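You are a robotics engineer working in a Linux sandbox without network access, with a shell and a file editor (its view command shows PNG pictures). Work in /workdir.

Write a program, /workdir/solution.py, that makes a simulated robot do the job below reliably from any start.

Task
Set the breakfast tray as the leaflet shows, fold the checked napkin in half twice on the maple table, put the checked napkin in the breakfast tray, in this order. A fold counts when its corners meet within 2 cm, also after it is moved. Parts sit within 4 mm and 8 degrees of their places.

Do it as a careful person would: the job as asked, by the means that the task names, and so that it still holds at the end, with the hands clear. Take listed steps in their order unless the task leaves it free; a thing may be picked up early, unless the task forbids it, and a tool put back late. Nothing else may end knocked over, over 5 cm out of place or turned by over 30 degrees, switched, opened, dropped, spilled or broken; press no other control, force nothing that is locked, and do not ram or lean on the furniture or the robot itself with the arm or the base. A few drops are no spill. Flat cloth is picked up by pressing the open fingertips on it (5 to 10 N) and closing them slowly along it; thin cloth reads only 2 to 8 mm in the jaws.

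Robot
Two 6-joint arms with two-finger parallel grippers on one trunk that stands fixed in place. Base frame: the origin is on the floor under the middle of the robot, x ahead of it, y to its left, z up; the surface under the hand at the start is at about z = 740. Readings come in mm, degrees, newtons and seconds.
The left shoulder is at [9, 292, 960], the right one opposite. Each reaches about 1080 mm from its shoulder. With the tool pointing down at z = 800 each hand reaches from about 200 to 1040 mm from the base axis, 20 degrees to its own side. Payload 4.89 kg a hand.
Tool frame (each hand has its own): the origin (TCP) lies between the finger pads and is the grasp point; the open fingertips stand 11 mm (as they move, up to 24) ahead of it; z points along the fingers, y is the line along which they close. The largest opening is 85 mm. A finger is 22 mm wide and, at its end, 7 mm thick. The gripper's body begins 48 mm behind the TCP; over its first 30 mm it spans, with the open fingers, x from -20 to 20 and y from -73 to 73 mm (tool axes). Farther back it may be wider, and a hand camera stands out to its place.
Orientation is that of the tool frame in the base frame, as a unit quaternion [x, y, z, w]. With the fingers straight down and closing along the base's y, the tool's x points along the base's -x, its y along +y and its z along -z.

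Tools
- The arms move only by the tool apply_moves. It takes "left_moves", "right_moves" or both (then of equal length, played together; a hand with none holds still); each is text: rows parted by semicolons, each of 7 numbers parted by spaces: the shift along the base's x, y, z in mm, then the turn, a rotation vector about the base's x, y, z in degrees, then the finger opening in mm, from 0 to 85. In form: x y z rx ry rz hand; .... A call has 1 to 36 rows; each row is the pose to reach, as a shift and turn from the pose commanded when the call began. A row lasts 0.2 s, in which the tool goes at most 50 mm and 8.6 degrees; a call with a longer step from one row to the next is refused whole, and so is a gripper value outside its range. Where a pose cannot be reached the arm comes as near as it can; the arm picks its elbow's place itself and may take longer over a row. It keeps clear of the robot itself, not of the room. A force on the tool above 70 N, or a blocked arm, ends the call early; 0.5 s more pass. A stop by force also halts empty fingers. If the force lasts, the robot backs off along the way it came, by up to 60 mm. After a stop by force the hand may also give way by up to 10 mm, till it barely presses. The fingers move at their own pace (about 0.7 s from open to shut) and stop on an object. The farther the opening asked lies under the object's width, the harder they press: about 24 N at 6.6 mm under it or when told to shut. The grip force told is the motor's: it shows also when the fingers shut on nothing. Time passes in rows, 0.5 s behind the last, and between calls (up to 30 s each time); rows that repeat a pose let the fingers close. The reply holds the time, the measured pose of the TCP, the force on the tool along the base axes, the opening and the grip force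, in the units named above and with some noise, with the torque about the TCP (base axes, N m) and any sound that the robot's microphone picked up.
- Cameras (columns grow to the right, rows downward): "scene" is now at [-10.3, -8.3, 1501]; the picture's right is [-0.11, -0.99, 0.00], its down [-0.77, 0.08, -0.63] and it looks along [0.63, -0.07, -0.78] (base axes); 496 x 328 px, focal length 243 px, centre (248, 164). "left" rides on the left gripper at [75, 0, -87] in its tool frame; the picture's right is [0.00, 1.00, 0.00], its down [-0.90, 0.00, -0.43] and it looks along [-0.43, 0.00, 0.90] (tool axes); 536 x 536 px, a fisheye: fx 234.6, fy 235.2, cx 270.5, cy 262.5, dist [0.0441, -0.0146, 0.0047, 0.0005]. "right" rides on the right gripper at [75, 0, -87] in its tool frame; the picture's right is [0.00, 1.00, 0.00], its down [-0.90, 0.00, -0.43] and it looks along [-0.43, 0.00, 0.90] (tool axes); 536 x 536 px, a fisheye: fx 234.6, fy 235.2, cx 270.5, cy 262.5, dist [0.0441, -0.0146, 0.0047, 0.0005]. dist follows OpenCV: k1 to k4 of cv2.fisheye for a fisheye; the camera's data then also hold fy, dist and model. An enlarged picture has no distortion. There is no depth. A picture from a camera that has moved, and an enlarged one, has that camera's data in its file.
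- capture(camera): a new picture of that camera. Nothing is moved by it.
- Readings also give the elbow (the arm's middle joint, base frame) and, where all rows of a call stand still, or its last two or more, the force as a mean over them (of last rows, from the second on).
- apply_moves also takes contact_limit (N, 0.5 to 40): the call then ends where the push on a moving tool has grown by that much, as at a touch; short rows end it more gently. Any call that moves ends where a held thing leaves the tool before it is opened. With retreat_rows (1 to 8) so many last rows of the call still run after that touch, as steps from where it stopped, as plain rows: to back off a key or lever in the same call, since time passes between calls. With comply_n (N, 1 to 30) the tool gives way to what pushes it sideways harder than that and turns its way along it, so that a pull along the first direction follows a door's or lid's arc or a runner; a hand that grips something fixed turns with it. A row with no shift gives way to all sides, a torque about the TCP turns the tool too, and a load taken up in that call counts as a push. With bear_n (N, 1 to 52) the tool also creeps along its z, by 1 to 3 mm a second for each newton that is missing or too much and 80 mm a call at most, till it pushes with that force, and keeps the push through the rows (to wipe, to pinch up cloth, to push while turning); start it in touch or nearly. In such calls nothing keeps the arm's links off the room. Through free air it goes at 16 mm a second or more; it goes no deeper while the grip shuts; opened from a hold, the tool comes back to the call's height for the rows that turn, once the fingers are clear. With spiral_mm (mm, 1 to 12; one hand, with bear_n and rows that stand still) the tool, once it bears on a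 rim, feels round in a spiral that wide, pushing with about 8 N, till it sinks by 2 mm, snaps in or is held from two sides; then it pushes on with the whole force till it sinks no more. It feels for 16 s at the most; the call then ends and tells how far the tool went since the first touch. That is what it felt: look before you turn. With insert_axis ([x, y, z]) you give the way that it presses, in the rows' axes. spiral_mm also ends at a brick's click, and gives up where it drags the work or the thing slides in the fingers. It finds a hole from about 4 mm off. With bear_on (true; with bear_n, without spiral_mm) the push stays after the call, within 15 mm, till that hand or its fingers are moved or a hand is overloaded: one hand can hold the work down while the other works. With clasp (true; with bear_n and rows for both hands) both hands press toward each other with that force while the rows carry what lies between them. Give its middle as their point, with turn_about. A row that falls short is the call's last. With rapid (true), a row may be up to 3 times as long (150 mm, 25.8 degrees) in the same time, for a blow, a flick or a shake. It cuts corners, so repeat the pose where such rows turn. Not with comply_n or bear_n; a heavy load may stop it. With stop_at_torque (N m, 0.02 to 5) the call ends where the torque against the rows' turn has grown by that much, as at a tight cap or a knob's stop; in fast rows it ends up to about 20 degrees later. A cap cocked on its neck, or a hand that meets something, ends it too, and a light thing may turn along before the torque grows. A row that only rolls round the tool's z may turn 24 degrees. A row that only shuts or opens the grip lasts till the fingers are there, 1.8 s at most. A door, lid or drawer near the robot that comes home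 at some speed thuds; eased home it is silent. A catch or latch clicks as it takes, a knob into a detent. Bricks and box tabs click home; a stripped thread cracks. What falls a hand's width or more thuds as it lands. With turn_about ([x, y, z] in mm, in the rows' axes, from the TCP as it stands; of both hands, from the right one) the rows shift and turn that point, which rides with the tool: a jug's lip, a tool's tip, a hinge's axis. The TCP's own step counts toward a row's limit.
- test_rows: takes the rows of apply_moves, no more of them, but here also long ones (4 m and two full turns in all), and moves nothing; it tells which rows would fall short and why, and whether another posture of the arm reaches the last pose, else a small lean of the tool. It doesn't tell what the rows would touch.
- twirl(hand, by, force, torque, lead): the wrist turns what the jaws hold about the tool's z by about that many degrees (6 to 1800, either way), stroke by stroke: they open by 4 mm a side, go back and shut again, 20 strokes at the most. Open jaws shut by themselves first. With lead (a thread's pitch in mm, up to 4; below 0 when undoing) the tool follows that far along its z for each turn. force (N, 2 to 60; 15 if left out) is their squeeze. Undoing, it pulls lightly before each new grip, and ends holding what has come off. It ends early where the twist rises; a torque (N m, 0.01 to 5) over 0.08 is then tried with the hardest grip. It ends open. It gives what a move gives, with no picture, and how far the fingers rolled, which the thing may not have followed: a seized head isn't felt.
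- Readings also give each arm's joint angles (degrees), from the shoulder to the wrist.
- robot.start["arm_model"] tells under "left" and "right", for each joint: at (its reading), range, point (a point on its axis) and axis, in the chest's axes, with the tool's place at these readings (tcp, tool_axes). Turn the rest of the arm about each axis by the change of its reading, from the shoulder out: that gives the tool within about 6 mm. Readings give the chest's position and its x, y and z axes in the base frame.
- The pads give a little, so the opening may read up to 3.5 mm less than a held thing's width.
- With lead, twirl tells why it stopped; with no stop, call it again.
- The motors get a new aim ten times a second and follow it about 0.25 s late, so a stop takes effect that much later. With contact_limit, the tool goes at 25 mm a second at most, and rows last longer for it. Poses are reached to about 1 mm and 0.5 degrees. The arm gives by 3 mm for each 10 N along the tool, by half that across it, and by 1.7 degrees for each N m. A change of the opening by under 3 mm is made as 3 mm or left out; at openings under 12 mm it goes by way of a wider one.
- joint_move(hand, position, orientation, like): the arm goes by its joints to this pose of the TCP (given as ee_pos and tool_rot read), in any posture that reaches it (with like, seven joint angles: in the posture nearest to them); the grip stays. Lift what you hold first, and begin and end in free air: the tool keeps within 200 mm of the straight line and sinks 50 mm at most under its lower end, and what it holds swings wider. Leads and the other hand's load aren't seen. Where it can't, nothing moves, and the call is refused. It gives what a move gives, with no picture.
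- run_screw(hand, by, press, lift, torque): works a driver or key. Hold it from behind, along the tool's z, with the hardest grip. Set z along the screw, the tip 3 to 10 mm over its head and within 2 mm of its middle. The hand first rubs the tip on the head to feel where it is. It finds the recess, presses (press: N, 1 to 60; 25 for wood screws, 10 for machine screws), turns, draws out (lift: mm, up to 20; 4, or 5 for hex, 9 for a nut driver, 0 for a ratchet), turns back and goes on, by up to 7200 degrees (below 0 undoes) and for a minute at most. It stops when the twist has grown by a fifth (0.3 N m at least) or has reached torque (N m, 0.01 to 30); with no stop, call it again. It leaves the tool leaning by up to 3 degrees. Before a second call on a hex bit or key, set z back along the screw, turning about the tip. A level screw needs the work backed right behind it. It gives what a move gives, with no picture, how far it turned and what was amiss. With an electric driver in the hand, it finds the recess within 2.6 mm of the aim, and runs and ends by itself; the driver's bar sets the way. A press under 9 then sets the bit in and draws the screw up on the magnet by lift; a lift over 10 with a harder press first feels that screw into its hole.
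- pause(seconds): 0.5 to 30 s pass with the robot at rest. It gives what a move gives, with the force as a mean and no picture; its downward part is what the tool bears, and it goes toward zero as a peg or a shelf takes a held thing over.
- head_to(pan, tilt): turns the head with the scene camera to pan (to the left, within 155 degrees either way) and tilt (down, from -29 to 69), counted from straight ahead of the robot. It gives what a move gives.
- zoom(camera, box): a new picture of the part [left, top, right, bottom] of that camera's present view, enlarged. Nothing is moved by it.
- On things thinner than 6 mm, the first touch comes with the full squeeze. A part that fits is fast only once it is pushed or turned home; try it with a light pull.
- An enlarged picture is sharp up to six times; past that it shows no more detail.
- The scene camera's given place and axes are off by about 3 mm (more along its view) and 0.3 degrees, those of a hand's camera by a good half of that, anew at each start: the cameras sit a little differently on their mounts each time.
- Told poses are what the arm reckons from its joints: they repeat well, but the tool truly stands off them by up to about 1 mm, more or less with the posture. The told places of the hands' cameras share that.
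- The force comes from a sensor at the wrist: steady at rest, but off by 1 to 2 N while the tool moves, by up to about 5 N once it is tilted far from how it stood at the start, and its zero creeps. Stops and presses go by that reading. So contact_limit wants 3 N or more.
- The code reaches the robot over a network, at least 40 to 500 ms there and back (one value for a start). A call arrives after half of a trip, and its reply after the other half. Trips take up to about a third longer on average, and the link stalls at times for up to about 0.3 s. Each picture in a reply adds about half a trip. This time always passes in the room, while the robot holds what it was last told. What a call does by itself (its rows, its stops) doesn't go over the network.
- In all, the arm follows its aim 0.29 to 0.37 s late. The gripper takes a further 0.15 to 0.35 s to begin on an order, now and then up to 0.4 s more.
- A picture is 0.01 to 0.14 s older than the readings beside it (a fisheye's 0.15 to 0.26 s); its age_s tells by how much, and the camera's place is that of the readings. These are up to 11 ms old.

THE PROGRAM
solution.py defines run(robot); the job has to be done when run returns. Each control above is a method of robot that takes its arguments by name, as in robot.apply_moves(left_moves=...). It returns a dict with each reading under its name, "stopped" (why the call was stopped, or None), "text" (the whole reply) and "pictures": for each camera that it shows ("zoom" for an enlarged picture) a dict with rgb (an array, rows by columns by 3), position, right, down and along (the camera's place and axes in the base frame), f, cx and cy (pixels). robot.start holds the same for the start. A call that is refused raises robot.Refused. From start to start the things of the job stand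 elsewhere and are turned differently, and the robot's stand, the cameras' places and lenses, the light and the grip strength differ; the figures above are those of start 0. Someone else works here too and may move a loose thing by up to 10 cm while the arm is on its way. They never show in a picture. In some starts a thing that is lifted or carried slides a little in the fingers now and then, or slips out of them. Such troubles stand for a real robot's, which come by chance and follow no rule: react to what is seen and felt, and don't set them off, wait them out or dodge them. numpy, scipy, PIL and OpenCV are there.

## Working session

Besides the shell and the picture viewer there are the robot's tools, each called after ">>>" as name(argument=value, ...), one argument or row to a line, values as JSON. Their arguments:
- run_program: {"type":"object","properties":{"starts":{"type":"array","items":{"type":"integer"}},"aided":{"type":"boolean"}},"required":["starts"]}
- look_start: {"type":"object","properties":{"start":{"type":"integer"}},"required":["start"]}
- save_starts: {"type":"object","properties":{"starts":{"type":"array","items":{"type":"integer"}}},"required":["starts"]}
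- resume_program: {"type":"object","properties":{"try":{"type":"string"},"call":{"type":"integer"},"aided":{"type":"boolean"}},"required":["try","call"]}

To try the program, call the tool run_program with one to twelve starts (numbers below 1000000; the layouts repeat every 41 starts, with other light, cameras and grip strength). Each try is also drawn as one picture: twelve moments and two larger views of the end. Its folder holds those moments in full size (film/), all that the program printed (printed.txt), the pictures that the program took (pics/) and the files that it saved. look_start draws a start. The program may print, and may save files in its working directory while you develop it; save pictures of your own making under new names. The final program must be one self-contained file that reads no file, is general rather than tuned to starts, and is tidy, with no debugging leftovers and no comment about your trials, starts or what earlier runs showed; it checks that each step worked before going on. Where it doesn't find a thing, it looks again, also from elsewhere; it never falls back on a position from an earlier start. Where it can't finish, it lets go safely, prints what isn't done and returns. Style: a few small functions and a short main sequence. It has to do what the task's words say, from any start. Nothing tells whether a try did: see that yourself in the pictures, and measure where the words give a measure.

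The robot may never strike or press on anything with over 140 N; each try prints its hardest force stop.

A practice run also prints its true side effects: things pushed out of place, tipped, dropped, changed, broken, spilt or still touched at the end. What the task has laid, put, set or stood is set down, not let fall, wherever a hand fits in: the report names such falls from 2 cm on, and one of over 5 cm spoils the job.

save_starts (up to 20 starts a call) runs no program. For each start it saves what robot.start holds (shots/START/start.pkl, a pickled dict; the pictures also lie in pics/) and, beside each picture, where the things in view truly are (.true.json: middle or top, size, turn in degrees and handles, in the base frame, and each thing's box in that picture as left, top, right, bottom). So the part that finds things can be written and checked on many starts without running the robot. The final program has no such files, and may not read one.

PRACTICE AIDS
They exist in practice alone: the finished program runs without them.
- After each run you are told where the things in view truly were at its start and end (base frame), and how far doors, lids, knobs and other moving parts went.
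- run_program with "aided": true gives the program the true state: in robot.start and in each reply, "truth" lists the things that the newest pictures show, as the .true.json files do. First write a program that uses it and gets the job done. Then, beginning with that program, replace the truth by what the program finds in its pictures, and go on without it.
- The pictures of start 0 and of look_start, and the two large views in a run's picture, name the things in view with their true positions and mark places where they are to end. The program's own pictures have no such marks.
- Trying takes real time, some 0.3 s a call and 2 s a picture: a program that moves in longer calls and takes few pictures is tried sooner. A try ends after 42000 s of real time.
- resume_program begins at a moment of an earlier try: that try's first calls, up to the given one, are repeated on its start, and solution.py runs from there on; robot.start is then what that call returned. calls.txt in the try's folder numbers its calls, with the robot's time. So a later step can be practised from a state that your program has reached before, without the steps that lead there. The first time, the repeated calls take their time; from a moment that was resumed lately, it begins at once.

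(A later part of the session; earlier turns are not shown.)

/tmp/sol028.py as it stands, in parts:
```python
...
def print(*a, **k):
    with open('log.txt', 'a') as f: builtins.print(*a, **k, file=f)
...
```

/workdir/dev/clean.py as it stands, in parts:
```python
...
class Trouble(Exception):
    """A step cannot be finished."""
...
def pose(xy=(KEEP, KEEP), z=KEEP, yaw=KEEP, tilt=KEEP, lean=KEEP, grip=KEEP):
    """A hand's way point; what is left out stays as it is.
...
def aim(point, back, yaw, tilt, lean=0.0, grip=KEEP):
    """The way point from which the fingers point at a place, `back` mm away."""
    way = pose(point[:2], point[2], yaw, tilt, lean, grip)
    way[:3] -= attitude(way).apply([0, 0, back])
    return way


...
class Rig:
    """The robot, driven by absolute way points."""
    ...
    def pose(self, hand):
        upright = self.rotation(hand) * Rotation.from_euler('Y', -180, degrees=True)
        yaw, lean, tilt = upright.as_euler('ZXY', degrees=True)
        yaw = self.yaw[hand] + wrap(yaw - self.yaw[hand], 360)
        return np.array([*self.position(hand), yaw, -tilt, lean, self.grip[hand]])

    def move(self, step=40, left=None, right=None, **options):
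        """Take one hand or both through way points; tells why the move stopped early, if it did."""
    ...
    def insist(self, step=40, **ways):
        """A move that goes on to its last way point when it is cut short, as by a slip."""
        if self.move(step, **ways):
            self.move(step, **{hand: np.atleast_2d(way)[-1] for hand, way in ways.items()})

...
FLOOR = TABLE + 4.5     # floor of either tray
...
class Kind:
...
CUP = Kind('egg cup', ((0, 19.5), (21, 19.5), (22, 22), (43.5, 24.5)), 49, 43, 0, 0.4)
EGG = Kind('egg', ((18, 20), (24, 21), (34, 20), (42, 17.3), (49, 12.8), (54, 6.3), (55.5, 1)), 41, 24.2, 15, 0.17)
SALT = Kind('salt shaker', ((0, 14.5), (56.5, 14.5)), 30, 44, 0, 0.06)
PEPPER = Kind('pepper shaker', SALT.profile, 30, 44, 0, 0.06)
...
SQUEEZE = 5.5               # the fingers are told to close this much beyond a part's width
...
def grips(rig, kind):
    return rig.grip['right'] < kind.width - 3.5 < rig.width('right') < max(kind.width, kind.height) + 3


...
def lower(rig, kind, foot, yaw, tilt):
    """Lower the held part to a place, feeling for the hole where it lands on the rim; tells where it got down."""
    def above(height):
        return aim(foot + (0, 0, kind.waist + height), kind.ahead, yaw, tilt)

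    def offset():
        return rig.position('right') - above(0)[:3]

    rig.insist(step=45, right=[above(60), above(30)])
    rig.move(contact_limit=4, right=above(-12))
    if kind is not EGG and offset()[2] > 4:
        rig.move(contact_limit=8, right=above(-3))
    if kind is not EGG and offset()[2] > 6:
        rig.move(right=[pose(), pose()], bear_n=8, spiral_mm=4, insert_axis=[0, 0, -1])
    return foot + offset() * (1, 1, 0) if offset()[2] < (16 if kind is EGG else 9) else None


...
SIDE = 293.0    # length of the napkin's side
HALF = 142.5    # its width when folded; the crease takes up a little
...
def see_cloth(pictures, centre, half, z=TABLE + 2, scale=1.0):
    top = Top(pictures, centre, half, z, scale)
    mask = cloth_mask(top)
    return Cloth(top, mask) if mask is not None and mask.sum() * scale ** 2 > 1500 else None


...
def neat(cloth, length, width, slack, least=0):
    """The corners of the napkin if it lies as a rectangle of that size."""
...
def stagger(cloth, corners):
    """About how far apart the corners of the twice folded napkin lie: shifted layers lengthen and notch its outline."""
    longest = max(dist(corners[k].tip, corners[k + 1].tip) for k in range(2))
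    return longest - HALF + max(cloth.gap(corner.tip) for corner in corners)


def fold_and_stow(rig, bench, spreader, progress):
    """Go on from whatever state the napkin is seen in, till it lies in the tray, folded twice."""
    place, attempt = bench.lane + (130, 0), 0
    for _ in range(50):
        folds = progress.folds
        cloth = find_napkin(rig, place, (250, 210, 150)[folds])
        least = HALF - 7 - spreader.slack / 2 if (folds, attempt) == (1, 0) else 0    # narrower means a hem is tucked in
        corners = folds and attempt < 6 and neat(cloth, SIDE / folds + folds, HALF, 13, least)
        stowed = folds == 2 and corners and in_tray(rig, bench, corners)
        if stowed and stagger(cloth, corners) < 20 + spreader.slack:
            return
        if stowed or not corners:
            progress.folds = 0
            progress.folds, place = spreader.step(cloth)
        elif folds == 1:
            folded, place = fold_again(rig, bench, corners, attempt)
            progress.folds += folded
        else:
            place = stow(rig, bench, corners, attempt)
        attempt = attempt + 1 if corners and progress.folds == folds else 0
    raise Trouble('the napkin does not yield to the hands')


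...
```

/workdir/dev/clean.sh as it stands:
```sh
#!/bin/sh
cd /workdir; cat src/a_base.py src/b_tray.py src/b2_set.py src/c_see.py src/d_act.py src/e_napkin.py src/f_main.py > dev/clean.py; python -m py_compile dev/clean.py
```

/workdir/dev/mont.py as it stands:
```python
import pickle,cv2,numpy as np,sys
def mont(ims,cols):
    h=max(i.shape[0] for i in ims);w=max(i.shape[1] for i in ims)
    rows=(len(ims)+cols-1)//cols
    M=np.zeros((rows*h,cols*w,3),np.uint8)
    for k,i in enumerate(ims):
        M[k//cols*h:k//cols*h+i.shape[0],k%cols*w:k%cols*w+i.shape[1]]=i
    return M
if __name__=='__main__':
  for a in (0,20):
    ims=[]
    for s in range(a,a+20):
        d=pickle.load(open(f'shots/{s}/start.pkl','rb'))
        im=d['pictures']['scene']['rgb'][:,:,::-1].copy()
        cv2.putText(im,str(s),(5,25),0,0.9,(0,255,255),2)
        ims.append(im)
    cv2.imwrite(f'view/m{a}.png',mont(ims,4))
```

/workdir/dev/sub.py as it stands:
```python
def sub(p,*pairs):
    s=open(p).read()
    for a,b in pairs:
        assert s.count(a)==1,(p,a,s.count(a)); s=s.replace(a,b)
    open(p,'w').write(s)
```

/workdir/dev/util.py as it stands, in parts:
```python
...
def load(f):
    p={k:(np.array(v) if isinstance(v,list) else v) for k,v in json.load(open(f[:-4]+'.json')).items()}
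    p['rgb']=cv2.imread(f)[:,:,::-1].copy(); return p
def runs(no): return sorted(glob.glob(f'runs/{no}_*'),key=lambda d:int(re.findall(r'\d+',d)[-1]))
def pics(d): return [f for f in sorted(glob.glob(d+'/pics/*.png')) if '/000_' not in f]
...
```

```bash
cd /workdir; tail -45 runs/032_start91/calls.txt | cut -c1-260; grep -n "def see_shapes" -A32 src/b_tray.py; grep -n "time\b\|time\." dev/hooks.py dev/traylog.py dev/clothlog.py | head
```

```text
427 522.0 s head_to
428 522.1 s capture
429 522.4 s zoom
430 522.6 s zoom
431 522.8 s zoom
432 523.0 s zoom
433 523.3 s zoom
434 523.5 s zoom
435 525.5 s apply_moves
436 526.6 s pause
437 526.8 s zoom
438 530.4 s apply_moves
439 530.6 s zoom
440 532.5 s apply_moves
441 532.6 s zoom
442 534.6 s apply_moves
443 535.7 s head_to
444 535.9 s capture
445 536.1 s zoom
446 536.3 s zoom
447 536.6 s zoom
448 536.8 s zoom
449 537.0 s zoom
450 537.2 s zoom
451 539.0 s apply_moves
452 540.2 s pause
453 540.3 s zoom
454 543.9 s apply_moves
455 544.0 s zoom
456 546.0 s apply_moves
457 546.1 s zoom
458 548.0 s apply_moves
459 549.2 s head_to
460 549.3 s capture
461 549.5 s zoom
462 549.8 s zoom
463 550.0 s zoom
464 550.2 s zoom
465 550.5 s zoom
466 550.7 s zoom
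467 553.1 s apply_moves
468 554.2 s pause
469 554.4 s zoom
470 558.2 s apply_moves
471 559.8 s apply_moves
197:def see_shapes(picture, kind, foot, radius, scale=0.5):
198-    """The feet of the upright parts of a kind's shape within `radius` of `foot`."""
199-    shaker = kind in (SALT, PEPPER)
200-    top = Top([picture], foot, radius + 55, foot[2] + (kind.height if shaker else kind.waist), scale)
201-    if shaker:
202-        score = dot_rings(top)
203-    else:
204-        score = contrast(colour(top, kind), silhouette(top, kind.profile, foot), 3 * scale)
205-    score = np.where(morph(top.seen, cv2.MORPH_ERODE, 30 / scale), score, 0)
206-    return [np.array([*xy, foot[2]]) for xy in peaks(top, score, foot, radius, kind.clear)]
207-
208-
209-def see_parts(picture, kind, foot, radius, scale=0.5):
210-    return [seen for seen in see_shapes(picture, kind, foot, radius, scale)
211-            if kind not in (SALT, PEPPER) or is_white(picture, seen[:2], seen[2]) == (kind is SALT)]
212-
213-
214-def see_blots(pictures, kind, centre, radius):
215-    """Places with a kind's colour and size, whichever way up the part is; the clearest first."""
216-    top = Top(pictures, centre, radius + 50, TABLE + 20, 2.0)
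217-    if kind is EGG:     # wood is nearly as red, but yellower
218-        return peaks(top, blur((top.red - top.yellow > 0.1) & (top.red > -0.08), 7), centre, radius, 0.5)
219-    return peaks(top, contrast(colour(top, kind), 20 - np.linalg.norm(cells(top, 60), axis=-1), 8), centre, radius, 0.1)
220-
221-
222-def slopes(image, steep=1e-9):
223-    """The directions in which an image rises, as complex numbers; they are shorter than 1 where it is not `steep`."""
224-    rise = np.dstack(np.gradient(image)) @ (1, 1j)
225-    return rise / np.maximum(np.abs(rise), steep)
226-
227-
228-def traced(edges, depth, power):
229-    """How well edges follow a shape's outline: with `power` 1 they rise toward its inside, with 2 either way."""
dev/hooks.py:3:import pickle, time, builtins
dev/hooks.py:4:LOG = []; T0 = time.time(); TRUTH = {}
dev/hooks.py:39:    N = note(rig, tag, view=len(VIEWS) - 1, **kw); print(f'\n{tag} v{len(VIEWS) - 1} call {rig.robot.calls} t {rig.reply["time_s"]:.0f} real {time.time() - T0:.0f} open {N["lies_open"]} top {N["top_z"] - 740:.0f}', gaps(N), end=''); return N
```

```bash
cd /workdir; cat runs/032_start91/printed.txt | tail -5; ls runs/032_start91 | head; awk '$1>=175 && $1<=235' runs/032_start91/calls.txt | awk '{printf "%s:%s:%s ", $1,$2,$4}'; echo; ls runs/032_start91/pics | grep -v json | tr '\n' ' ' | cut -c1-1500; echo; grep -h -o "real [0-9]*" runs/030_start19/printed.txt | tail -3; grep -n "def see_egg" -A40 src/b_tray.py
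```

```text
Stopped, as the pepper shaker does not come to its place. Not done: set the breakfast tray, fold the napkin twice, put the napkin in the tray.
calls.txt
film
film.png
pics
printed.txt
solution.py
175:264.0:apply_moves 176:265.4:apply_moves 177:267.9:apply_moves 178:269.1:pause 179:269.2:zoom 180:270.9:apply_moves 181:271.1:zoom 182:273.8:apply_moves 183:274.9:pause 184:275.1:zoom 185:276.7:apply_moves 186:279.2:apply_moves 187:281.4:apply_moves 188:286.6:apply_moves 189:287.8:pause 190:287.9:zoom 191:289.8:apply_moves 192:290.8:apply_moves 193:291.9:apply_moves 194:293.1:apply_moves 195:310.5:apply_moves 196:312.5:apply_moves 197:314.3:apply_moves 198:317.0:apply_moves 199:317.2:zoom 200:319.1:apply_moves 201:319.2:zoom 202:321.2:apply_moves 203:322.3:head_to 204:322.5:capture 205:322.7:zoom 206:322.9:zoom 207:323.1:zoom 208:323.4:zoom 209:323.6:zoom 210:323.8:zoom 211:326.3:apply_moves 212:327.4:pause 213:327.6:zoom 214:331.2:apply_moves 215:331.4:zoom 216:333.4:apply_moves 217:333.5:zoom 218:335.4:apply_moves 219:336.6:head_to 220:336.7:capture 221:336.9:zoom 222:337.2:zoom 223:337.4:zoom 224:337.6:zoom 225:337.9:zoom 226:338.1:zoom 227:341.4:apply_moves 228:342.5:pause 229:342.7:zoom 230:347.7:apply_moves 231:347.8:zoom 232:349.8:apply_moves 233:349.9:zoom 234:351.8:apply_moves 235:352.9:head_to 
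000_left.png 000_right.png 000_scene.png 003_scene.png 004_zoom.png 005_zoom.png 006_zoom.png 007_zoom.png 008_zoom.png 009_zoom.png 012_zoom.png 013_zoom.png 014_zoom.png 015_zoom.png 031_zoom.png 032_zoom.png 033_zoom.png 034_zoom.png 037_zoom.png 038_zoom.png 039_zoom.png 040_zoom.png 043_zoom.png 047_zoom.png 048_zoom.png 052_zoom.png 060_zoom.png 068_zoom.png 070_zoom.png 074_zoom.png 082_zoom.png 089_zoom.png 091_zoom.png 095_zoom.png 103_zoom.png 111_zoom.png 115_zoom.png 129_zoom.png 132_zoom.png 135_zoom.png 139_zoom.png 146_zoom.png 154_zoom.png 157_zoom.png 171_zoom.png 174_zoom.png 187_zoom.png 191_zoom.png 194_zoom.png 197_zoom.png 204_zoom.png 211_zoom.png 213_zoom.png 216_zoom.png 223_zoom.png 233_zoom.png 235_zoom.png 238_scene.png 239_zoom.png 240_zoom.png 241_zoom.png 242_zoom.png 243_zoom.png 244_zoom.png 247_zoom.png 249_zoom.png 251_zoom.png 254_scene.png 255_zoom.png 256_zoom.png 257_zoom.png 258_zoom.png 259_zoom.png 260_zoom.png 263_zoom.png 265_zoom.png 267_zoom.png 270_scene.png 271_zoom.png 272_zoom.png 273_zoom.png 274_zoom.png 275_zoom.png 276_zoom.png 279_zoom.png 281_zoom.png 283_zoom.png 286_scene.png 287_zoom.png 288_zoom.png 289_zoom.png 290_zoom.png 291_zoom.png 292_zoom.png 295_zoom.png 297_zoom.png 299_zoom.png 302_scene.png 303_zoom.png 304_zoom.png 305_zoom.png 306_zoom.png 307_zoom.png 308_zoom.png 311_zoom.png 313_zoom.png 315_zoom.png 318_scene.png 319_zoom.png 320_zoom.png 321_zoom.png 322_zoom.png 323_zoom.png 324_zoom.png 327_zoom.

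301:def see_egg(pictures, guess, rim):
302-    """The centre of an egg in its cup, and its slant from the upright in degrees along x and y."""
303-    levels = [np.log(blur(picture['rgb'], 1.2) + 8) for picture in pictures]
304-    tints = [2 * level - 1.65 * level.mean(2, keepdims=True) for level in levels]
305-    starts = [(0, (0, 0, 1)), (6, (0, 0, -1))]
306-    starts += [(rise, (*(side * heading(a)), up)) for rise, side, up in ((0, 0.3, 0.95), (8, 1, 0)) for a in range(0, 360, 60)]
307-    fits = []
308-    for rise, axis in starts:
309-        fits.append(fit_egg(pictures, tints, guess + (0, 0, rise), axis, rim))
310-        share, centre, axis = max(fits, key=lambda fit: fit[0])
311-        if share > 0.9 and len(fits) > 1:
312-            break
313-    return (centre, unit(axis[:2]) * np.degrees(np.arccos(axis[2]))) if share > 0.5 else None
```

```bash
cd /workdir; cat > dev/ed_last.py <<'E'
import sys; sys.path.insert(0, 'dev')
from sub import sub
sub('src/b2_set.py',
('''    """Lower the held part to a place, feeling for the hole where it lands on the rim; tells where it got down."""
''', '''    """Lower the held part to a place, feeling for the hole where it lands on the rim; tells where it got down.

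    A part that slips out on the way counts as down, as it may have fallen into place.
    """
'''),
('''    rig.insist(step=45, right=[above(60), above(30)])
    rig.move(contact_limit=4, right=above(-12))
    if kind is not EGG and offset()[2] > 4:
        rig.move(contact_limit=8, right=above(-3))
    if kind is not EGG and offset()[2] > 6:
        rig.move(right=[pose(), pose()], bear_n=8, spiral_mm=4, insert_axis=[0, 0, -1])
    return foot + offset() * (1, 1, 0) if offset()[2] < (16 if kind is EGG else 9) else None
''', '''    def held_over(height):
        return grips(rig, kind) and offset()[2] > height

    rig.insist(step=45, right=[above(60), above(30)])
    if held_over(0):
        rig.move(contact_limit=4, right=above(-12))
    if kind is not EGG and held_over(4):
        rig.move(contact_limit=8, right=above(-3))
    if kind is not EGG and held_over(6):
        rig.move(right=[pose(), pose()], bear_n=8, spiral_mm=4, insert_axis=[0, 0, -1])
    return None if held_over(16 if kind is EGG else 9) else foot + offset() * (1, 1, 0)
'''))
sub('src/e_napkin.py',
('    for _ in range(50):\n        folds = progress.folds', '    for step in range(70):\n        folds = progress.folds'),
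('< 20 + spreader.slack:', '< 19.5 + max(0, step - 40) / 4:'))
E
python dev/ed_last.py; sh dev/clean.sh; diff old/solution_032.py dev/clean.py; cat dev/t_final.py | head -50; ls -t dev | head -5
```

```text
732c732,735
<     """Lower the held part to a place, feeling for the hole where it lands on the rim; tells where it got down."""
---
>     """Lower the held part to a place, feeling for the hole where it lands on the rim; tells where it got down.
> 
>     A part that slips out on the way counts as down, as it may have fallen into place.
>     """
738a742,744
>     def held_over(height):
>         return grips(rig, kind) and offset()[2] > height
> 
740,741c746,748
<     rig.move(contact_limit=4, right=above(-12))
<     if kind is not EGG and offset()[2] > 4:
---
>     if held_over(0):
>         rig.move(contact_limit=4, right=above(-12))
>     if kind is not EGG and held_over(4):
743c750
<     if kind is not EGG and offset()[2] > 6:
---
>     if kind is not EGG and held_over(6):
745c752
<     return foot + offset() * (1, 1, 0) if offset()[2] < (16 if kind is EGG else 9) else None
---
>     return None if held_over(16 if kind is EGG else 9) else foot + offset() * (1, 1, 0)
1784c1791
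<     for _ in range(50):
---
>     for step in range(70):
1790c1797
<         if stowed and stagger(cloth, corners) < 20 + spreader.slack:
---
>         if stowed and stagger(cloth, corners) < 19.5 + max(0, step - 40) / 4:
import os; os.environ['OMP_NUM_THREADS']=os.environ['OPENBLAS_NUM_THREADS']='1'
import sys; sys.path.insert(0,'dev')
from util import *; from clean import *
from multiprocessing import Pool
from itertools import combinations
def job(d):
    out=[]
    if not os.path.exists(d+'/log.pkl'): return out
    P=pics(d)
    for l in logged(d):
        if l['tag']!='check' or not l['file']: continue
        C=np.array(l['N']['own_corners']); g=max(dist(a,b) for a,b in combinations(C,2))
        if g>60: continue
        k=P.index(l['file']); q=l['pose']['right']; half=round((q[2]-740)/1.9); pp=[load(f) for f in P[k-3:k+1]]
        c=see_cloth(pp,q[:2]-(50,0),half)
        if c: out.append(dict(d=d,t=l['t'],gap=g,C=C,cloth=c,files=P[k-3:k+1],half=half))
    return out
if __name__=='__main__':
    with Pool(2) as p: R=sum(p.map(job,runs('027')+runs('028')+runs('030')),[])
    for s,n,g in ((51,330,24),(41,368,10),(48,330,10),(46,584,10),(74,390,12),(77,377,12),(80,375,10)):
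        for r in pickle.load(open(f'cache/r031_{s}.pkl','rb')):
            if r['n']==n: T=shots(r['d']); R.append(dict(d=r['d'],t=n,gap=g,C=None,cloth=r['cloth'],files=[T[n+k][3] for k in range(4)],half=150))
    pickle.dump(R,open('cache/finals.pkl','wb'))
__pycache__
clean.py
ed_last.py
t_final.py
sub.py
```

```bash
cd /workdir; cat dev/util.py | head -60; grep -n "def look_down" -A22 src/*.py; ls runs/032_start112/pics | grep -v json | tail -14; cat dev/dry.py | head -40
```

```text
import json,glob,cv2,numpy as np,pickle,re,sys,os
sys.path.insert(0,os.path.dirname(__file__))
from mont import mont
def load(f):
    p={k:(np.array(v) if isinstance(v,list) else v) for k,v in json.load(open(f[:-4]+'.json')).items()}
    p['rgb']=cv2.imread(f)[:,:,::-1].copy(); return p
def runs(no): return sorted(glob.glob(f'runs/{no}_*'),key=lambda d:int(re.findall(r'\d+',d)[-1]))
def pics(d): return [f for f in sorted(glob.glob(d+'/pics/*.png')) if '/000_' not in f]
def label(im,t): cv2.putText(im,str(t),(3,14),0,0.5,(255,255,0),1); return im
def save(ims,cols,name='a'): cv2.imwrite(f'view/{name}.png',mont(ims,cols)[:,:,::-1])
def logged(d):
    """log entries of a run with the picture that was taken last before each"""
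    LL=pickle.load(open(d+'/log.pkl','rb')); P=pics(d); shift=len(P)-max(x['npics'] for x in LL) if int(d.split('/')[-1][:3])<22 else 0
    for l in LL: l['file']=P[l['npics']+shift-1] if l['npics'] else None; l['start']=int(d.split('start')[1])
    return LL
def calibrated(l):
    from scipy.spatial.transform import Rotation
    p=load(l['file'])
    if p['position'][2]<1400 and 'offset' in l:
        q=l['pose']['right']; p['position']=p['position']+Rotation.from_euler('ZXY',[q[3],q[5],180-q[4]],degrees=True).apply(l['offset'])
    return p
def shots(d):
    """call number -> (kind, kind before, time, file) for the picture calls of a run"""
    C=[(int(l.split()[0]),l.split()[3],float(l.split()[1])) for l in open(d+'/calls.txt')]
    P=sorted(pics(d),key=lambda f:int(os.path.basename(f).split('_')[0])); K=[i for i,c in enumerate(C) if c[1] in('zoom','capture')]
    return {C[i][0]:(C[i][1],C[i-1][1],C[i][2],f) for i,f in zip(K,P)}
src/d_act.py:118:def look_down(rig, xy, half=230):
src/d_act.py-119-    """Look at a square of the table with the right hand's camera; the hand tilts where that is out of upright reach."""
src/d_act.py-120-    over = xy + (50, 0)
src/d_act.py-121-    slant = np.clip((stretch(over) + half - 980) / 4.5, 0, 40) * heading(outward(over))
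src/d_act.py-122-    rig.travel(left=pose(PARK['left'], HIGH, 0, 0, 0, 85), right=pose(over, TABLE + 1.9 * half, 0, *slant, 85))
src/d_act.py-123-    return see_cloth(rig.tiles('right', xy, half), xy, half)
src/d_act.py-124-
src/d_act.py-125-
src/d_act.py-126-def fingers_at(xy, height, yaw, tilt=0.0, lean=0.0):
src/d_act.py-127-    """The way point that has the tips of nearly shut fingers at a height above the table."""
src/d_act.py-128-    return aim(np.array([*xy, TABLE + height]), TOUCH - TABLE, yaw, tilt, lean)
src/d_act.py-129-
src/d_act.py-130-
src/d_act.py-131-def abreast(middle, span, height, turn=0.0):
src/d_act.py-132-    """Way points for two hands that hold a border, cameras outward. They lean apart where the wrists would meet."""
src/d_act.py-133-    tilt = max(0.0, NEAREST + 120 * np.sin(np.radians(turn)) ** 2 - span) / 9
src/d_act.py-134-    side = heading(turn + 90) * span / 2
src/d_act.py-135-    return {'left': fingers_at(middle + side, height, turn - 90, tilt),
src/d_act.py-136-            'right': fingers_at(middle - side, height, turn + 90, tilt)}
src/d_act.py-137-
src/d_act.py-138-
src/d_act.py-139-def together(steps):
src/d_act.py-140-    return {hand: [step[hand] for step in steps] for hand in steps[0]}
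504_zoom.png
505_zoom.png
506_zoom.png
522_zoom.png
523_zoom.png
524_zoom.png
525_zoom.png
528_scene.png
529_zoom.png
530_zoom.png
531_zoom.png
532_zoom.png
533_zoom.png
534_zoom.png
"""dry run of the single napkin steps on a kinematic stand-in, with drawn views"""
import sys,os,tempfile,importlib.util,numpy as np
sys.path.insert(0,'/workdir/dev'); from fake import *
spec=importlib.util.spec_from_file_location('sol','/workdir/solution.py'); m=importlib.util.module_from_spec(spec); spec.loader.exec_module(m)
os.chdir(tempfile.mkdtemp()); f=Fake(int(sys.argv[1])); rig=m.Rig(m.Spy(f)); bench=m.true_bench(); e=bench.front[0]; y=bench.lane[1]
m.TRUTH['checked napkin']['own_corners']=[[e+45,y-70,741]]*4; m.Spy.keep=lambda s,r: None; m.see_edge=lambda c,g: g
cur=[None]; f.scene=lambda s,c: cur[0]; sp=m.Spreader(rig,bench)
def see(p,xy,half=250): cur[0]=p; return m.look_down(rig,np.array(xy,float),half)
print('side'); print(sp.step(see(square((e+190,y),0),(e+130,y))),sp.history)
for yaw in (20,50,-30):
    print('corner'); sp.history=['swing']*4; print(sp.step(see(square((e+170,y),yaw,(200,234)),(e+130,y))),sp.history)
print('trail'); sp.history=['miss']*3; print(sp.step(see(square((e+170,y),yaw,(200,234)),(e+130,y))),sp.history)
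lane2=np.array([e,-m.ASIDE-m.SIDE/4]); c=see(square((e+120,265),0,(146,293)),(e+130,265)); C=m.neat(c,293,146,11)
m.push_to_edge=lambda rig,hand,edge,corners,jut: (np.array([e-24,m.SIGN[hand]*118.]),np.array([e-24,m.SIGN[hand]*118.])+146*m.heading(-14*m.SIGN[hand]),e)
cur[0]=square((e+250,bench.front[1]-25),0,(293,146)); print('fold2',m.fold_again(rig,bench,C,0))
cur[0]=square(bench.tray.middle,20,(146,146)); print('stow',m.stow(rig,bench,C,3))
print(open('log.txt').read()[:2500])
```

```bash
cd /workdir; cat > dev/t_stag.py <<'E'
import os; os.environ['OMP_NUM_THREADS']=os.environ['OPENBLAS_NUM_THREADS']='1'
import sys; sys.path.insert(0,'dev')
from util import *; from clean import *
for d in runs('032'):
    if d.endswith('start91'): continue
    P=sorted(pics(d),key=lambda f:int(os.path.basename(f).split('_')[0]))
    pp=[load(f) for f in P[-11:-7]]; eye=pp[0]['position']
    hits=[p['position']+p['along']*(740-p['position'][2])/p['along'][2] for p in pp]; xy=np.mean(hits,0)[:2]
    c=see_cloth(pp,xy,150); C=c and neat(c,SIDE/2+2,HALF,13,0)
    print(d, C and round(stagger(c,C),1))
E
timeout 200 python dev/t_stag.py; grep -h "real" runs/030_start19/printed.txt runs/030_start19/log.txt 2>/dev/null | tail -3
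```

```text
runs/032_start82 None
runs/032_start85 None
runs/032_start88 None
runs/032_start94 None
runs/032_start97 None
runs/032_start100 None
runs/032_start103 None
runs/032_start106 None
runs/032_start109 None
runs/032_start111 None
runs/032_start112 None
check v35 call 849 t 1196 real 10350 open 0.26 top 23 [4, 16, 2, 20, 20, 16] a 0.26 box [152, 145] stray 4 [[0,-11,-6],[1,-7,-6],[0,9,-5],[-1,9,-7]] tip [ 298. -119.] edge -0 [[-2,-19,-6],[-1,-15,-6],[-2,1,-5],[-3,1,-7]] [short: right : row 4 (row 4: the arm would meet the robot's body; short by 5.0 mm and 0.0 degree ]
check v36 call 870 t 1225 real 10664 open 0.27 top 24 [2, 21, 4, 20, 22, 20] a 0.27 box [159, 149] stray 4 [[4,-10,9],[6,-8,8],[-4,10,8],[-6,8,9]] TRAY AGAIN STOWED off [-9. -8.]
DONE t 1231.8 real 10691
```

```bash
cd /workdir; grep -n "def see_cloth" -A22 src/c_see.py; grep -n "def neat" -A22 src/*.py; python - <<'E'
import sys; sys.path.insert(0,'dev')
from util import *; from clean import *
d='runs/032_start112'
P=sorted(pics(d),key=lambda f:int(os.path.basename(f).split('_')[0])); print(P[-11:-7])
pp=[load(f) for f in P[-11:-7]]
for p in pp: print(p['position'],p['along'],p['f'],p['cx'],p['cy'],p['rgb'].shape)
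E
ls cache | head -50
```

```text
247:def see_cloth(pictures, centre, half, z=TABLE + 2, scale=1.0):
248-    top = Top(pictures, centre, half, z, scale)
249-    mask = cloth_mask(top)
250-    return Cloth(top, mask) if mask is not None and mask.sum() * scale ** 2 > 1500 else None
src/d_act.py:337:def neat(cloth, length, width, slack, least=0):
src/d_act.py-338-    """The corners of the napkin if it lies as a rectangle of that size."""
src/d_act.py-339-    if cloth is None:
src/d_act.py-340-        return None
src/d_act.py-341-    corners, stray = cloth.box()
src/d_act.py-342-    sides = sorted(dist(corners[k].tip, corners[k + 1].tip) for k in range(2))
src/d_act.py-343-    return corners if max(abs(sides[1] - length), abs(sides[0] - width), stray) < slack and sides[0] > least else None
src/d_act.py-344-
src/d_act.py-345-
src/d_act.py-346-def slide(rig, spot, yaw, goal, turned):
src/d_act.py-347-    """Press two fingertips on the folded napkin and slide it, to the front first, where nothing is in the way."""
src/d_act.py-348-    ways = {'right': fingers_at(spot, 0, yaw)}
src/d_act.py-349-    rig.travel(**raised(ways, 90, 80))
src/d_act.py-350-    rig.move(**raised(ways, 4))
src/d_act.py-351-    rig.move(contact_limit=3, **raised(ways, -20))
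src/d_act.py-352-    bend = (min(spot[0], goal[0] + 40), spot[1])
src/d_act.py-353-    rig.move(step=12, bear_n=PRESS, right=[pose(spot), pose(bend), pose(goal, yaw=turned)])
src/d_act.py-354-    rig.move(step=30, right=pose(z=TOUCH + 60))
src/d_act.py-355-
src/d_act.py-356-
src/d_act.py-357-def push_to_edge(rig, hand, edge, corners, jut):
src/d_act.py-358-    """Slide the folded napkin till the near corner that a hand is to take juts out.
src/d_act.py-359-
['runs/032_start112/pics/522_zoom.png', 'runs/032_start112/pics/523_zoom.png', 'runs/032_start112/pics/524_zoom.png', 'runs/032_start112/pics/525_zoom.png']
[ 710.2 -399.9 1112.8] [ 4.309e-01 -7.000e-04 -9.023e-01] 687.8 463.5 769.9 (536, 536, 3)
[ 710.2 -399.8 1112.8] [ 4.311e-01 -8.000e-04 -9.023e-01] 695.4 76.6 775.8 (536, 536, 3)
[ 710.3 -399.8 1112.7] [ 4.312e-01 -8.000e-04 -9.022e-01] 1045.3 500.9 499.7 (536, 536, 3)
[ 710.3 -399.8 1112.7] [ 4.312e-01 -7.000e-04 -9.022e-01] 1046.4 39.8 499.5 (536, 536, 3)
finals.pkl
r031_41.pkl
r031_46.pkl
r031_48.pkl
r031_51.pkl
r031_61.pkl
r031_70.pkl
r031_74.pkl
r031_77.pkl
r031_78.pkl
r031_80.pkl
r032_100.pkl
r032_103.pkl
r032_109.pkl
r032_82.pkl
r032_94.pkl
```

```bash
cd /workdir; python - <<'E'
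import re
s=open('dev/t_stag.py').read()
s=s.replace("    hits=[p['position']+p['along']*(740-p['position'][2])/p['along'][2] for p in pp]; xy=np.mean(hits,0)[:2]\n",
"    ray=lambda p,u,v:(lambda r:p['position']+r*(740-p['position'][2])/r[2])(p['along']+p['right']*(u-p['cx'])/p['f']+p['down']*(v-p['cy'])/p['f'])\n    xy=np.mean([ray(p,268,268) for p in pp],0)[:2]\n")
open('dev/t_stag.py','w').write(s)
E
timeout 200 python dev/t_stag.py
```

```text
runs/032_start82 16.8
runs/032_start85 14.8
runs/032_start88 16.9
runs/032_start94 17.8
runs/032_start97 11.3
runs/032_start100 20.8
runs/032_start103 16.9
runs/032_start106 15.6
runs/032_start109 15.9
runs/032_start111 17.1
runs/032_start112 12.1
```

```bash
cd /workdir; ls -la --time-style=full-iso runs/032_start94 runs/032_start91 | cut -c24-; find . -newermt '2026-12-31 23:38:30' -type f -printf '%TT %p\n' | cut -c1-8,19- | sort | head -12; find . -newermt '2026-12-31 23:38:30' -type f -printf '%T+ %p\n' | sort | head -12; ls -la --time-style=full-iso old/solution_032.py; ls -la --time-style=full-iso runs/030_start19 | cut -c24-; find . -newermt '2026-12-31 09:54:26' -not -newermt '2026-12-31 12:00' -type f -printf '%T+ %p\n' | sort | head -3;  find . -newermt '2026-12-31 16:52:50' -not -newermt '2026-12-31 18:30' -type f -printf '%T+ %p\n' | sort | head -3; find . -newermt '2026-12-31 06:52:33' -not -newermt '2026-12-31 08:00' -type f -printf '%T+ %p\n' | sort | tail -3
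```

```text
ent    4096 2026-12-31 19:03:35.556970254 +0000 .
ent    4096 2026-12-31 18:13:20.325105665 +0000 ..
ent    9284 1970-01-01 00:00:00.000000000 +0000 calls.txt
ent    4096 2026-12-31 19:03:35.476970258 +0000 film
ent 1448570 1970-01-01 00:00:00.000000000 +0000 film.png
ent   20480 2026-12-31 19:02:05.879298023 +0000 pics
ent     143 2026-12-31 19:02:34.569454411 +0000 printed.txt
ent   87101 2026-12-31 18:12:05.052635593 +0000 solution.py



ent    4096 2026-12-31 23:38:01.924230768 +0000 .
ent    4096 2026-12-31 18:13:20.325105665 +0000 ..
ent   22211 1970-01-01 00:00:00.000000000 +0000 calls.txt
ent    4096 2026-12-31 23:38:01.704230778 +0000 film
ent 1488236 1970-01-01 00:00:00.000000000 +0000 film.png
ent   20480 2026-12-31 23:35:56.462728424 +0000 pics
ent       0 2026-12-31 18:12:12.194478805 +0000 printed.txt
ent   87101 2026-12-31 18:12:11.646905189 +0000 solution.py
00:40:280 ./view/a.png
00:41:060 ./cache/r032_100.pkl
00:41:180 ./cache/r032_82.pkl
00:41:310 ./cache/r032_94.pkl
00:41:400 ./cache/r032_109.pkl
00:41:470 ./cache/r032_103.pkl
00:42:180 ./NOTES.md
00:44:110 ./dev/__pycache__/clean.cpython-313.pyc
00:44:110 ./dev/clean.py
00:44:110 ./dev/ed_last.py
00:44:110 ./src/b2_set.py
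00:44:110 ./src/e_napkin.py
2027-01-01+00:40:28.9120624950 ./view/a.png
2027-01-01+00:41:06.8280607930 ./cache/r032_100.pkl
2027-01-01+00:41:18.7840602560 ./cache/r032_82.pkl
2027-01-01+00:41:31.3600596910 ./cache/r032_94.pkl
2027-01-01+00:41:40.0680593000 ./cache/r032_109.pkl
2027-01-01+00:41:47.2400589780 ./cache/r032_103.pkl
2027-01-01+00:42:18.5640575710 ./NOTES.md
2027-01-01+00:44:11.2095184090 ./dev/ed_last.py
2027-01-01+00:44:11.2287897910 ./src/b2_set.py
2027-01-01+00:44:11.2290338850 ./src/e_napkin.py
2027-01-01+00:44:11.2371229710 ./dev/clean.py
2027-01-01+00:44:11.3017066210 ./dev/__pycache__/clean.cpython-313.pyc
-rw-r--r-- 1 agent agent 87101 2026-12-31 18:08:57.964045206 +0000 old/solution_032.py

ent    4096 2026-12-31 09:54:25.751065457 +0000 .
ent    4096 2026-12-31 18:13:20.325105665 +0000 ..
ent   18614 1970-01-01 00:00:00.000000000 +0000 calls.txt
ent    4096 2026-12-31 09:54:25.631065463 +0000 film
ent 1544341 1970-01-01 00:00:00.000000000 +0000 film.png
ent  145983 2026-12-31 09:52:24.823070888 +0000 log.pkl
ent   10988 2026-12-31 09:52:51.964141628 +0000 log.txt
ent   24576 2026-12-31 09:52:42.852402870 +0000 pics
ent       0 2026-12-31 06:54:40.440610543 +0000 printed.txt
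ent   96538 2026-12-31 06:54:39.888394030 +0000 solution.py
ent  487510 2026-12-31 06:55:00.663548905 +0000 v00.png
ent  122586 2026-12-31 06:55:17.599548145 +0000 v01.png
ent  313939 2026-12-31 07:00:02.307535359 +0000 v02.png
ent  305339 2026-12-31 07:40:04.883427462 +0000 v03.png
ent  286580 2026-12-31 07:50:11.307400228 +0000 v04.png
ent  300027 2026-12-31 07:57:50.815379592 +0000 v05.png
ent  296202 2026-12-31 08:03:51.387363399 +0000 v06.png
ent  303375 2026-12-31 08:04:08.483362632 +0000 v07.png
ent  303467 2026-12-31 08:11:58.579341520 +0000 v08.png
ent  319750 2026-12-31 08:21:05.087316977 +0000 v09.png
ent   49208 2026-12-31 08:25:04.171306240 +0000 v10.png
ent   43179 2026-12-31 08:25:08.407944602 +0000 v11.png
ent   49291 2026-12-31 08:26:55.653193991 +0000 v12.png
ent   44206 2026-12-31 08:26:59.718939452 +0000 v13.png
ent  308742 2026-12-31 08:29:41.079293804 +0000 v14.png
ent   49213 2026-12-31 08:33:19.067674660 +0000 v15.png
ent   44332 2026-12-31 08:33:23.389673578 +0000 v16.png
ent  215144 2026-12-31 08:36:20.367275873 +0000 v17.png
ent   49149 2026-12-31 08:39:40.052876218 +0000 v18.png
ent   43908 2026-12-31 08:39:43.786558712 +0000 v19.png
ent  212670 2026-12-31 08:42:41.431258760 +0000 v20.png
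ent  293636 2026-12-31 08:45:45.899250475 +0000 v21.png
ent  292952 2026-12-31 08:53:45.107228955 +0000 v22.png
ent  294632 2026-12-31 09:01:26.955208214 +0000 v23.png
ent  303180 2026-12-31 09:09:43.307185923 +0000 v24.png
ent  312141 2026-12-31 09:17:46.591164219 +0000 v25.png
ent  308135 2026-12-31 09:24:16.731146698 +0000 v26.png
ent   48583 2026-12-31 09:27:49.449343572 +0000 v27.png
ent   44260 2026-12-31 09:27:53.662566721 +0000 v28.png
ent  215986 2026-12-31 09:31:51.651126269 +0000 v29.png
ent  184878 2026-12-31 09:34:14.867119837 +0000 v30.png
ent  226630 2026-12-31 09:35:17.871117007 +0000 v31.png
ent   45120 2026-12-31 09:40:27.371079372 +0000 v32.png
ent   43224 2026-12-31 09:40:31.378802345 +0000 v33.png
ent  111486 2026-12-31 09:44:41.279091705 +0000 v34.png
ent  103085 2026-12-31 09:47:11.011866659 +0000 v35.png
ent  137963 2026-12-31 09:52:24.819070888 +0000 v36.png
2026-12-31+11:30:54.3821900330 ./dev/t_f2.py
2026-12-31+11:31:06.3381894960 ./dev/t_f3.py
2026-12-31+11:31:55.7484386520 ./dev/t_stow.py
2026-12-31+17:41:16.9011920440 ./dev/util.py
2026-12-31+17:41:16.9059534030 ./dev/glances.py
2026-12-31+17:41:17.9594112370 ./view/b.png
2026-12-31+07:59:29.5393751590 ./runs/030_start27/v12.png
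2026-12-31+07:59:53.1073741000 ./runs/030_start26/v09.png
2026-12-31+07:59:59.0513738330 ./runs/030_start32/v08.png
```

```bash
cd /workdir; python - <<'E'
import glob,os,time,collections
R=collections.defaultdict(list)
for d in glob.glob('runs/0*'):
    try: R[d[5:8]].append((os.path.getmtime(d+'/solution.py'),os.path.getmtime(d)))
    except Exception as e: pass
f=lambda t: time.strftime('%d %H:%M',time.gmtime(t))
K=sorted(R)
allf=[]
for r,ds,fs in os.walk('.'):
    if r.startswith('./runs'): continue
    allf+=[os.path.getmtime(os.path.join(r,x)) for x in fs]
for a,b in zip(K,K[1:]+[None]):
    s=min(x[0] for x in R[a]); e=max(x[1] for x in R[a]); n=b and min(x[0] for x in R[b])
    first=min([t for t in allf if t>e]+[n or 9e12])
    print(a,len(R[a]),f(s),f(e),'dur',round((e-s)/60),'first file after',round((first-e)/60),'next launch',n and round((n-e)/60))
E
```

```text
003 3 29 23:12 29 23:13 dur 0 first file after 2 next launch 4
004 1 29 23:17 29 23:25 dur 8 first file after 1 next launch 3
005 6 29 23:28 29 23:35 dur 7 first file after 0 next launch 7
006 10 29 23:42 30 00:02 dur 20 first file after 7 next launch 26
007 12 30 00:28 30 01:38 dur 70 first file after 15 next launch 19
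008 1 30 01:57 30 02:14 dur 17 first file after 1 next launch 17
009 12 30 02:31 30 02:53 dur 22 first file after 7 next launch 22
010 12 30 03:15 30 03:53 dur 38 first file after 6 next launch 11
011 1 30 04:05 30 04:05 dur 1 first file after 1 next launch 1
012 1 30 04:06 30 04:07 dur 1 first file after 4 next launch 5
013 1 30 04:12 30 04:39 dur 27 first file after 63 next launch 67
014 1 30 05:46 30 06:31 dur 45 first file after 22 next launch 24
015 1 30 06:54 30 06:58 dur 3 first file after 1 next launch 1
016 1 30 06:59 30 07:07 dur 8 first file after 8 next launch 13
017 12 30 07:20 30 08:34 dur 74 first file after 49 next launch 53
018 1 30 09:27 30 09:59 dur 32 first file after 19 next launch 21
019 1 30 10:20 30 10:27 dur 7 first file after 35 next launch 38
020 1 30 11:06 30 11:27 dur 22 first file after 100 next launch 108
021 1 30 13:15 30 13:57 dur 42 first file after 1 next launch 26
022 12 30 14:24 30 14:59 dur 36 first file after 142 next launch 156
023 12 30 17:35 30 19:33 dur 117 first file after 75 next launch 133
024 1 30 21:46 30 21:46 dur 1 first file after 4 next launch 4
025 12 30 21:50 30 23:24 dur 94 first file after 1 next launch 10
026 1 30 23:35 30 23:37 dur 2 first file after 1 next launch 13
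027 12 30 23:50 31 01:44 dur 114 first file after 1 next launch 25
028 12 31 02:09 31 05:08 dur 179 first file after 15 next launch 103
029 1 31 06:51 31 06:52 dur 1 first file after 0 next launch 2
030 12 31 06:54 31 09:54 dur 180 first file after 96 next launch 115
031 12 31 11:49 31 16:52 dur 303 first file after 48 next launch 79
032 12 31 18:12 31 23:38 dur 326 first file after 62 next launch None
```

```bash
cd /workdir; sed -i 's|< 19.5 + max(0, step - 40) / 4:|< 19 + max(0, step - 40) / 4:|' src/e_napkin.py; sh dev/clean.sh; cp dev/clean.py old/solution_033_clean.py; rm -rf old/src_033; cp -r src old/src_033
python - <<'E'
import sys; sys.path.insert(0,'dev')
from clean import *
class Stub:
    def __init__(s,kind,floor,slip): s.k,s.floor,s.slip,s.n,s.log=kind,floor,slip,0,[]; s.grip={'right':kind.width-SQUEEZE}; s.p=np.zeros(3)
    def width(s,h): return s.k.width-(SQUEEZE if s.n>=s.slip else 1.5)
    def position(s,h): return s.p
    def move(s,step=40,right=None,**o):
        w=np.atleast_2d(right)[-1]; s.n+=1; s.log.append(list(o))
        if not np.isnan(w[0]): s.p=w[:3].copy(); s.p[2]=max(s.p[2],aim(foot+(0,0,s.k.waist+s.floor),s.k.ahead,0,0)[2])
    insist=move
foot=np.array([700.,-300,FLOOR])
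for kind in (CUP,EGG,SALT,PEPPER):
    for floor,slip in ((0,99),(20,99),(0,1),(20,2)):
        r=Stub(kind,floor,slip); print(kind.name,floor,slip,lower(r,kind,foot,0,0),r.log)
E
cat dev/clean.py - > solution.py <<'E'


# practice only: stop before the working time is over
import time
_began, _send = time.time(), Rig.send


def _timed_send(self, paths, options):
    if time.time() - _began > 11400 and not hasattr(self, 'cut'):
        self.cut = True
        raise Trouble('the practice time is up')
    return _send(self, paths, options)


Rig.send = _timed_send
E
python -c "import solution; print(solution.Rig.send)"; grep -n "except" solution.py
```

```text
egg cup 0 99 [ 700.  -300.   744.5] [[], ['contact_limit']]
egg cup 20 99 None [[], ['contact_limit'], ['contact_limit'], ['bear_n', 'spiral_mm', 'insert_axis']]
egg cup 0 1 [ 700.  -300.   744.5] [[]]
egg cup 20 2 [ 700.  -300.   744.5] [[], ['contact_limit']]
egg 0 99 [ 700.  -300.   744.5] [[], ['contact_limit']]
egg 20 99 None [[], ['contact_limit']]
egg 0 1 [ 700.  -300.   744.5] [[]]
egg 20 2 [ 700.  -300.   744.5] [[], ['contact_limit']]
salt shaker 0 99 [ 700.  -300.   744.5] [[], ['contact_limit']]
salt shaker 20 99 None [[], ['contact_limit'], ['contact_limit'], ['bear_n', 'spiral_mm', 'insert_axis']]
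salt shaker 0 1 [ 700.  -300.   744.5] [[]]
salt shaker 20 2 [ 700.  -300.   744.5] [[], ['contact_limit']]
pepper shaker 0 99 [ 700.  -300.   744.5] [[], ['contact_limit']]
pepper shaker 20 99 None [[], ['contact_limit'], ['contact_limit'], ['bear_n', 'spiral_mm', 'insert_axis']]
pepper shaker 0 1 [ 700.  -300.   744.5] [[]]
pepper shaker 20 2 [ 700.  -300.   744.5] [[], ['contact_limit']]
<function _timed_send at 0x7f3d52da40e0>
1842:    except (Trouble, robot.Refused, ValueError) as trouble:
```

>>> run_program(
  starts=[115,118,121],
)

```text
start 115: the program ran to its end; ended at 897 s after 601 calls; force stops 0; side effects: none; picture: runs/033_start115/film.png
truly, at the start (base frame, mm): breakfast tray middle [713.0, -462.0, 751.0], turned -97.0 degrees; egg cup middle [731.0, 90.0, 766.0], turned -90.0 degrees; boiled egg middle [841.0, 92.0, 772.0], turned -90.0 degrees; egg cup middle [731.0, 10.0, 766.0], turned -90.0 degrees; boiled egg middle [841.0, 12.0, 772.0], turned -90.0 degrees; small salt shaker middle [646.0, 10.0, 772.0], turned -90.0 degrees; small pepper shaker middle [646.0, 90.0, 772.0], turned -90.0 degrees; checked napkin middle [715.0, -218.0, 761.0], its own corners [[785.0, -160.0, 742.0], [749.0, -286.0, 741.0], [762.0, -274.0, 741.0], [600.0, -178.0, 741.0]], 24% lying open; maple table top [722.0, -140.0, 740.0], turned -90.0 degrees; breakfast tray top [674.0, -458.0, 745.0], turned -97.0 degrees; grey side tray middle [751.0, 90.0, 749.0], turned -90.0 degrees
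truly, at the end (base frame, mm): breakfast tray middle [713.0, -462.0, 751.0], turned -97.0 degrees; egg cup middle [835.0, -453.0, 767.0], turned -88.0 degrees; boiled egg middle [837.0, -452.0, 797.0], turned -82.0 degrees; egg cup middle [843.0, -388.0, 767.0], turned -83.0 degrees; boiled egg middle [843.0, -387.0, 797.0], turned -77.0 degrees; small salt shaker middle [829.0, -515.0, 773.0], turned -178.0 degrees; small pepper shaker middle [822.0, -570.0, 773.0], turned 179.0 degrees; checked napkin middle [661.0, -442.0, 750.0], its own corners [[579.0, -495.0, 746.0], [592.0, -503.0, 750.0], [593.0, -509.0, 748.0], [589.0, -508.0, 748.0]], 26% lying open; maple table top [722.0, -140.0, 740.0], turned -90.0 degrees; breakfast tray top [674.0, -458.0, 745.0], turned -97.0 degrees; teal t-shirt middle [706.0, 399.0, 777.0], its own corners (two of the hem, then the upper outer ends) [[623.0, 390.0, 746.0], [693.0, 404.0, 745.0], [752.0, 302.0, 745.0], [647.0, 474.0, 745.0]], the middle of its top edge [794.0, 374.0, 746.0], 20% lying open; small white wash tub middle [707.0, 385.0, 782.0], turned -90.0 degrees

start 118: the program ran to its end; ended at 810 s after 454 calls; force stops 0; side effects: none; picture: runs/033_start118/film.png
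truly, at the start (base frame, mm): breakfast tray middle [772.0, -433.0, 751.0], turned 167.0 degrees; egg cup middle [763.0, 131.0, 766.0], turned -86.0 degrees; boiled egg middle [873.0, 139.0, 772.0], turned -86.0 degrees; egg cup middle [768.0, 51.0, 766.0], turned -86.0 degrees; boiled egg middle [878.0, 59.0, 772.0], turned -86.0 degrees; small salt shaker middle [683.0, 45.0, 772.0], turned -86.0 degrees; small pepper shaker middle [678.0, 125.0, 772.0], turned -86.0 degrees; checked napkin middle [810.0, -148.0, 761.0], its own corners [[866.0, -104.0, 742.0], [831.0, -208.0, 742.0], [847.0, -227.0, 741.0], [739.0, -130.0, 741.0]], 21% lying open; maple table top [772.0, -90.0, 740.0], turned -90.0 degrees; breakfast tray top [781.0, -395.0, 745.0], turned 167.0 degrees; grey side tray middle [783.0, 132.0, 749.0], turned -86.0 degrees
truly, at the end (base frame, mm): breakfast tray middle [772.0, -433.0, 751.0], turned 167.0 degrees; egg cup middle [768.0, -555.0, 767.0], turned -142.0 degrees; boiled egg middle [769.0, -557.0, 797.0], turned -124.0 degrees; egg cup middle [832.0, -571.0, 767.0], turned -137.0 degrees; boiled egg middle [834.0, -571.0, 797.0], turned -127.0 degrees; small salt shaker middle [707.0, -541.0, 773.0], turned -135.0 degrees; small pepper shaker middle [652.0, -529.0, 773.0], turned -139.0 degrees; checked napkin middle [786.0, -388.0, 748.0], its own corners [[728.0, -307.0, 746.0], [734.0, -310.0, 751.0], [731.0, -310.0, 748.0], [726.0, -310.0, 746.0]], 26% lying open; maple table top [772.0, -90.0, 740.0], turned -90.0 degrees; breakfast tray top [781.0, -395.0, 745.0], turned 167.0 degrees
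truly, parts that move: trash can lid turns from 0 (shut) to 94 (open) degrees: -0 at the start, -0 to -0 on the way, -0 at the end

start 121: the program ran to its end; ended at 597 s after 407 calls; force stops 0; side effects: none; picture: runs/033_start121/film.png
truly, at the start (base frame, mm): breakfast tray middle [707.0, -451.0, 751.0], turned -74.0 degrees; egg cup middle [734.0, 132.0, 766.0], turned -90.0 degrees; boiled egg middle [844.0, 133.0, 772.0], turned -90.0 degrees; egg cup middle [733.0, 52.0, 766.0], turned -90.0 degrees; boiled egg middle [843.0, 53.0, 772.0], turned -90.0 degrees; small salt shaker middle [648.0, 52.0, 772.0], turned -90.0 degrees; small pepper shaker middle [649.0, 132.0, 772.0], turned -90.0 degrees; checked napkin middle [808.0, -212.0, 763.0], its own corners [[882.0, -162.0, 747.0], [850.0, -266.0, 741.0], [870.0, -268.0, 741.0], [693.0, -176.0, 741.0]], 24% lying open; maple table top [722.0, -90.0, 740.0], turned -90.0 degrees; breakfast tray top [669.0, -461.0, 745.0], turned -74.0 degrees; grey side tray middle [754.0, 132.0, 749.0], turned -90.0 degrees
truly, at the end (base frame, mm): breakfast tray middle [707.0, -451.0, 751.0], turned -74.0 degrees; egg cup middle [799.0, -331.0, 767.0], turned -158.0 degrees; boiled egg middle [801.0, -332.0, 797.0], turned -148.0 degrees; egg cup middle [817.0, -394.0, 767.0], turned -158.0 degrees; boiled egg middle [817.0, -396.0, 797.0], turned -141.0 degrees; small salt shaker middle [833.0, -453.0, 773.0], turned -157.0 degrees; small pepper shaker middle [848.0, -507.0, 773.0], turned -156.0 degrees; checked napkin middle [676.0, -445.0, 749.0], its own corners [[583.0, -406.0, 751.0], [586.0, -410.0, 747.0], [591.0, -408.0, 747.0], [593.0, -404.0, 746.0]], 26%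 lying open; maple table top [722.0, -90.0, 740.0], turned -90.0 degrees; breakfast tray top [669.0, -461.0, 745.0], turned -74.0 degrees; teal t-shirt middle [706.0, 449.0, 777.0], its own corners (two of the hem, then the upper outer ends) [[623.0, 440.0, 746.0], [693.0, 454.0, 745.0], [752.0, 352.0, 745.0], [647.0, 524.0, 745.0]], the middle of its top edge [794.0, 424.0, 746.0], 20% lying open; small white wash tub middle [707.0, 435.0, 782.0], turned -90.0 degrees
```

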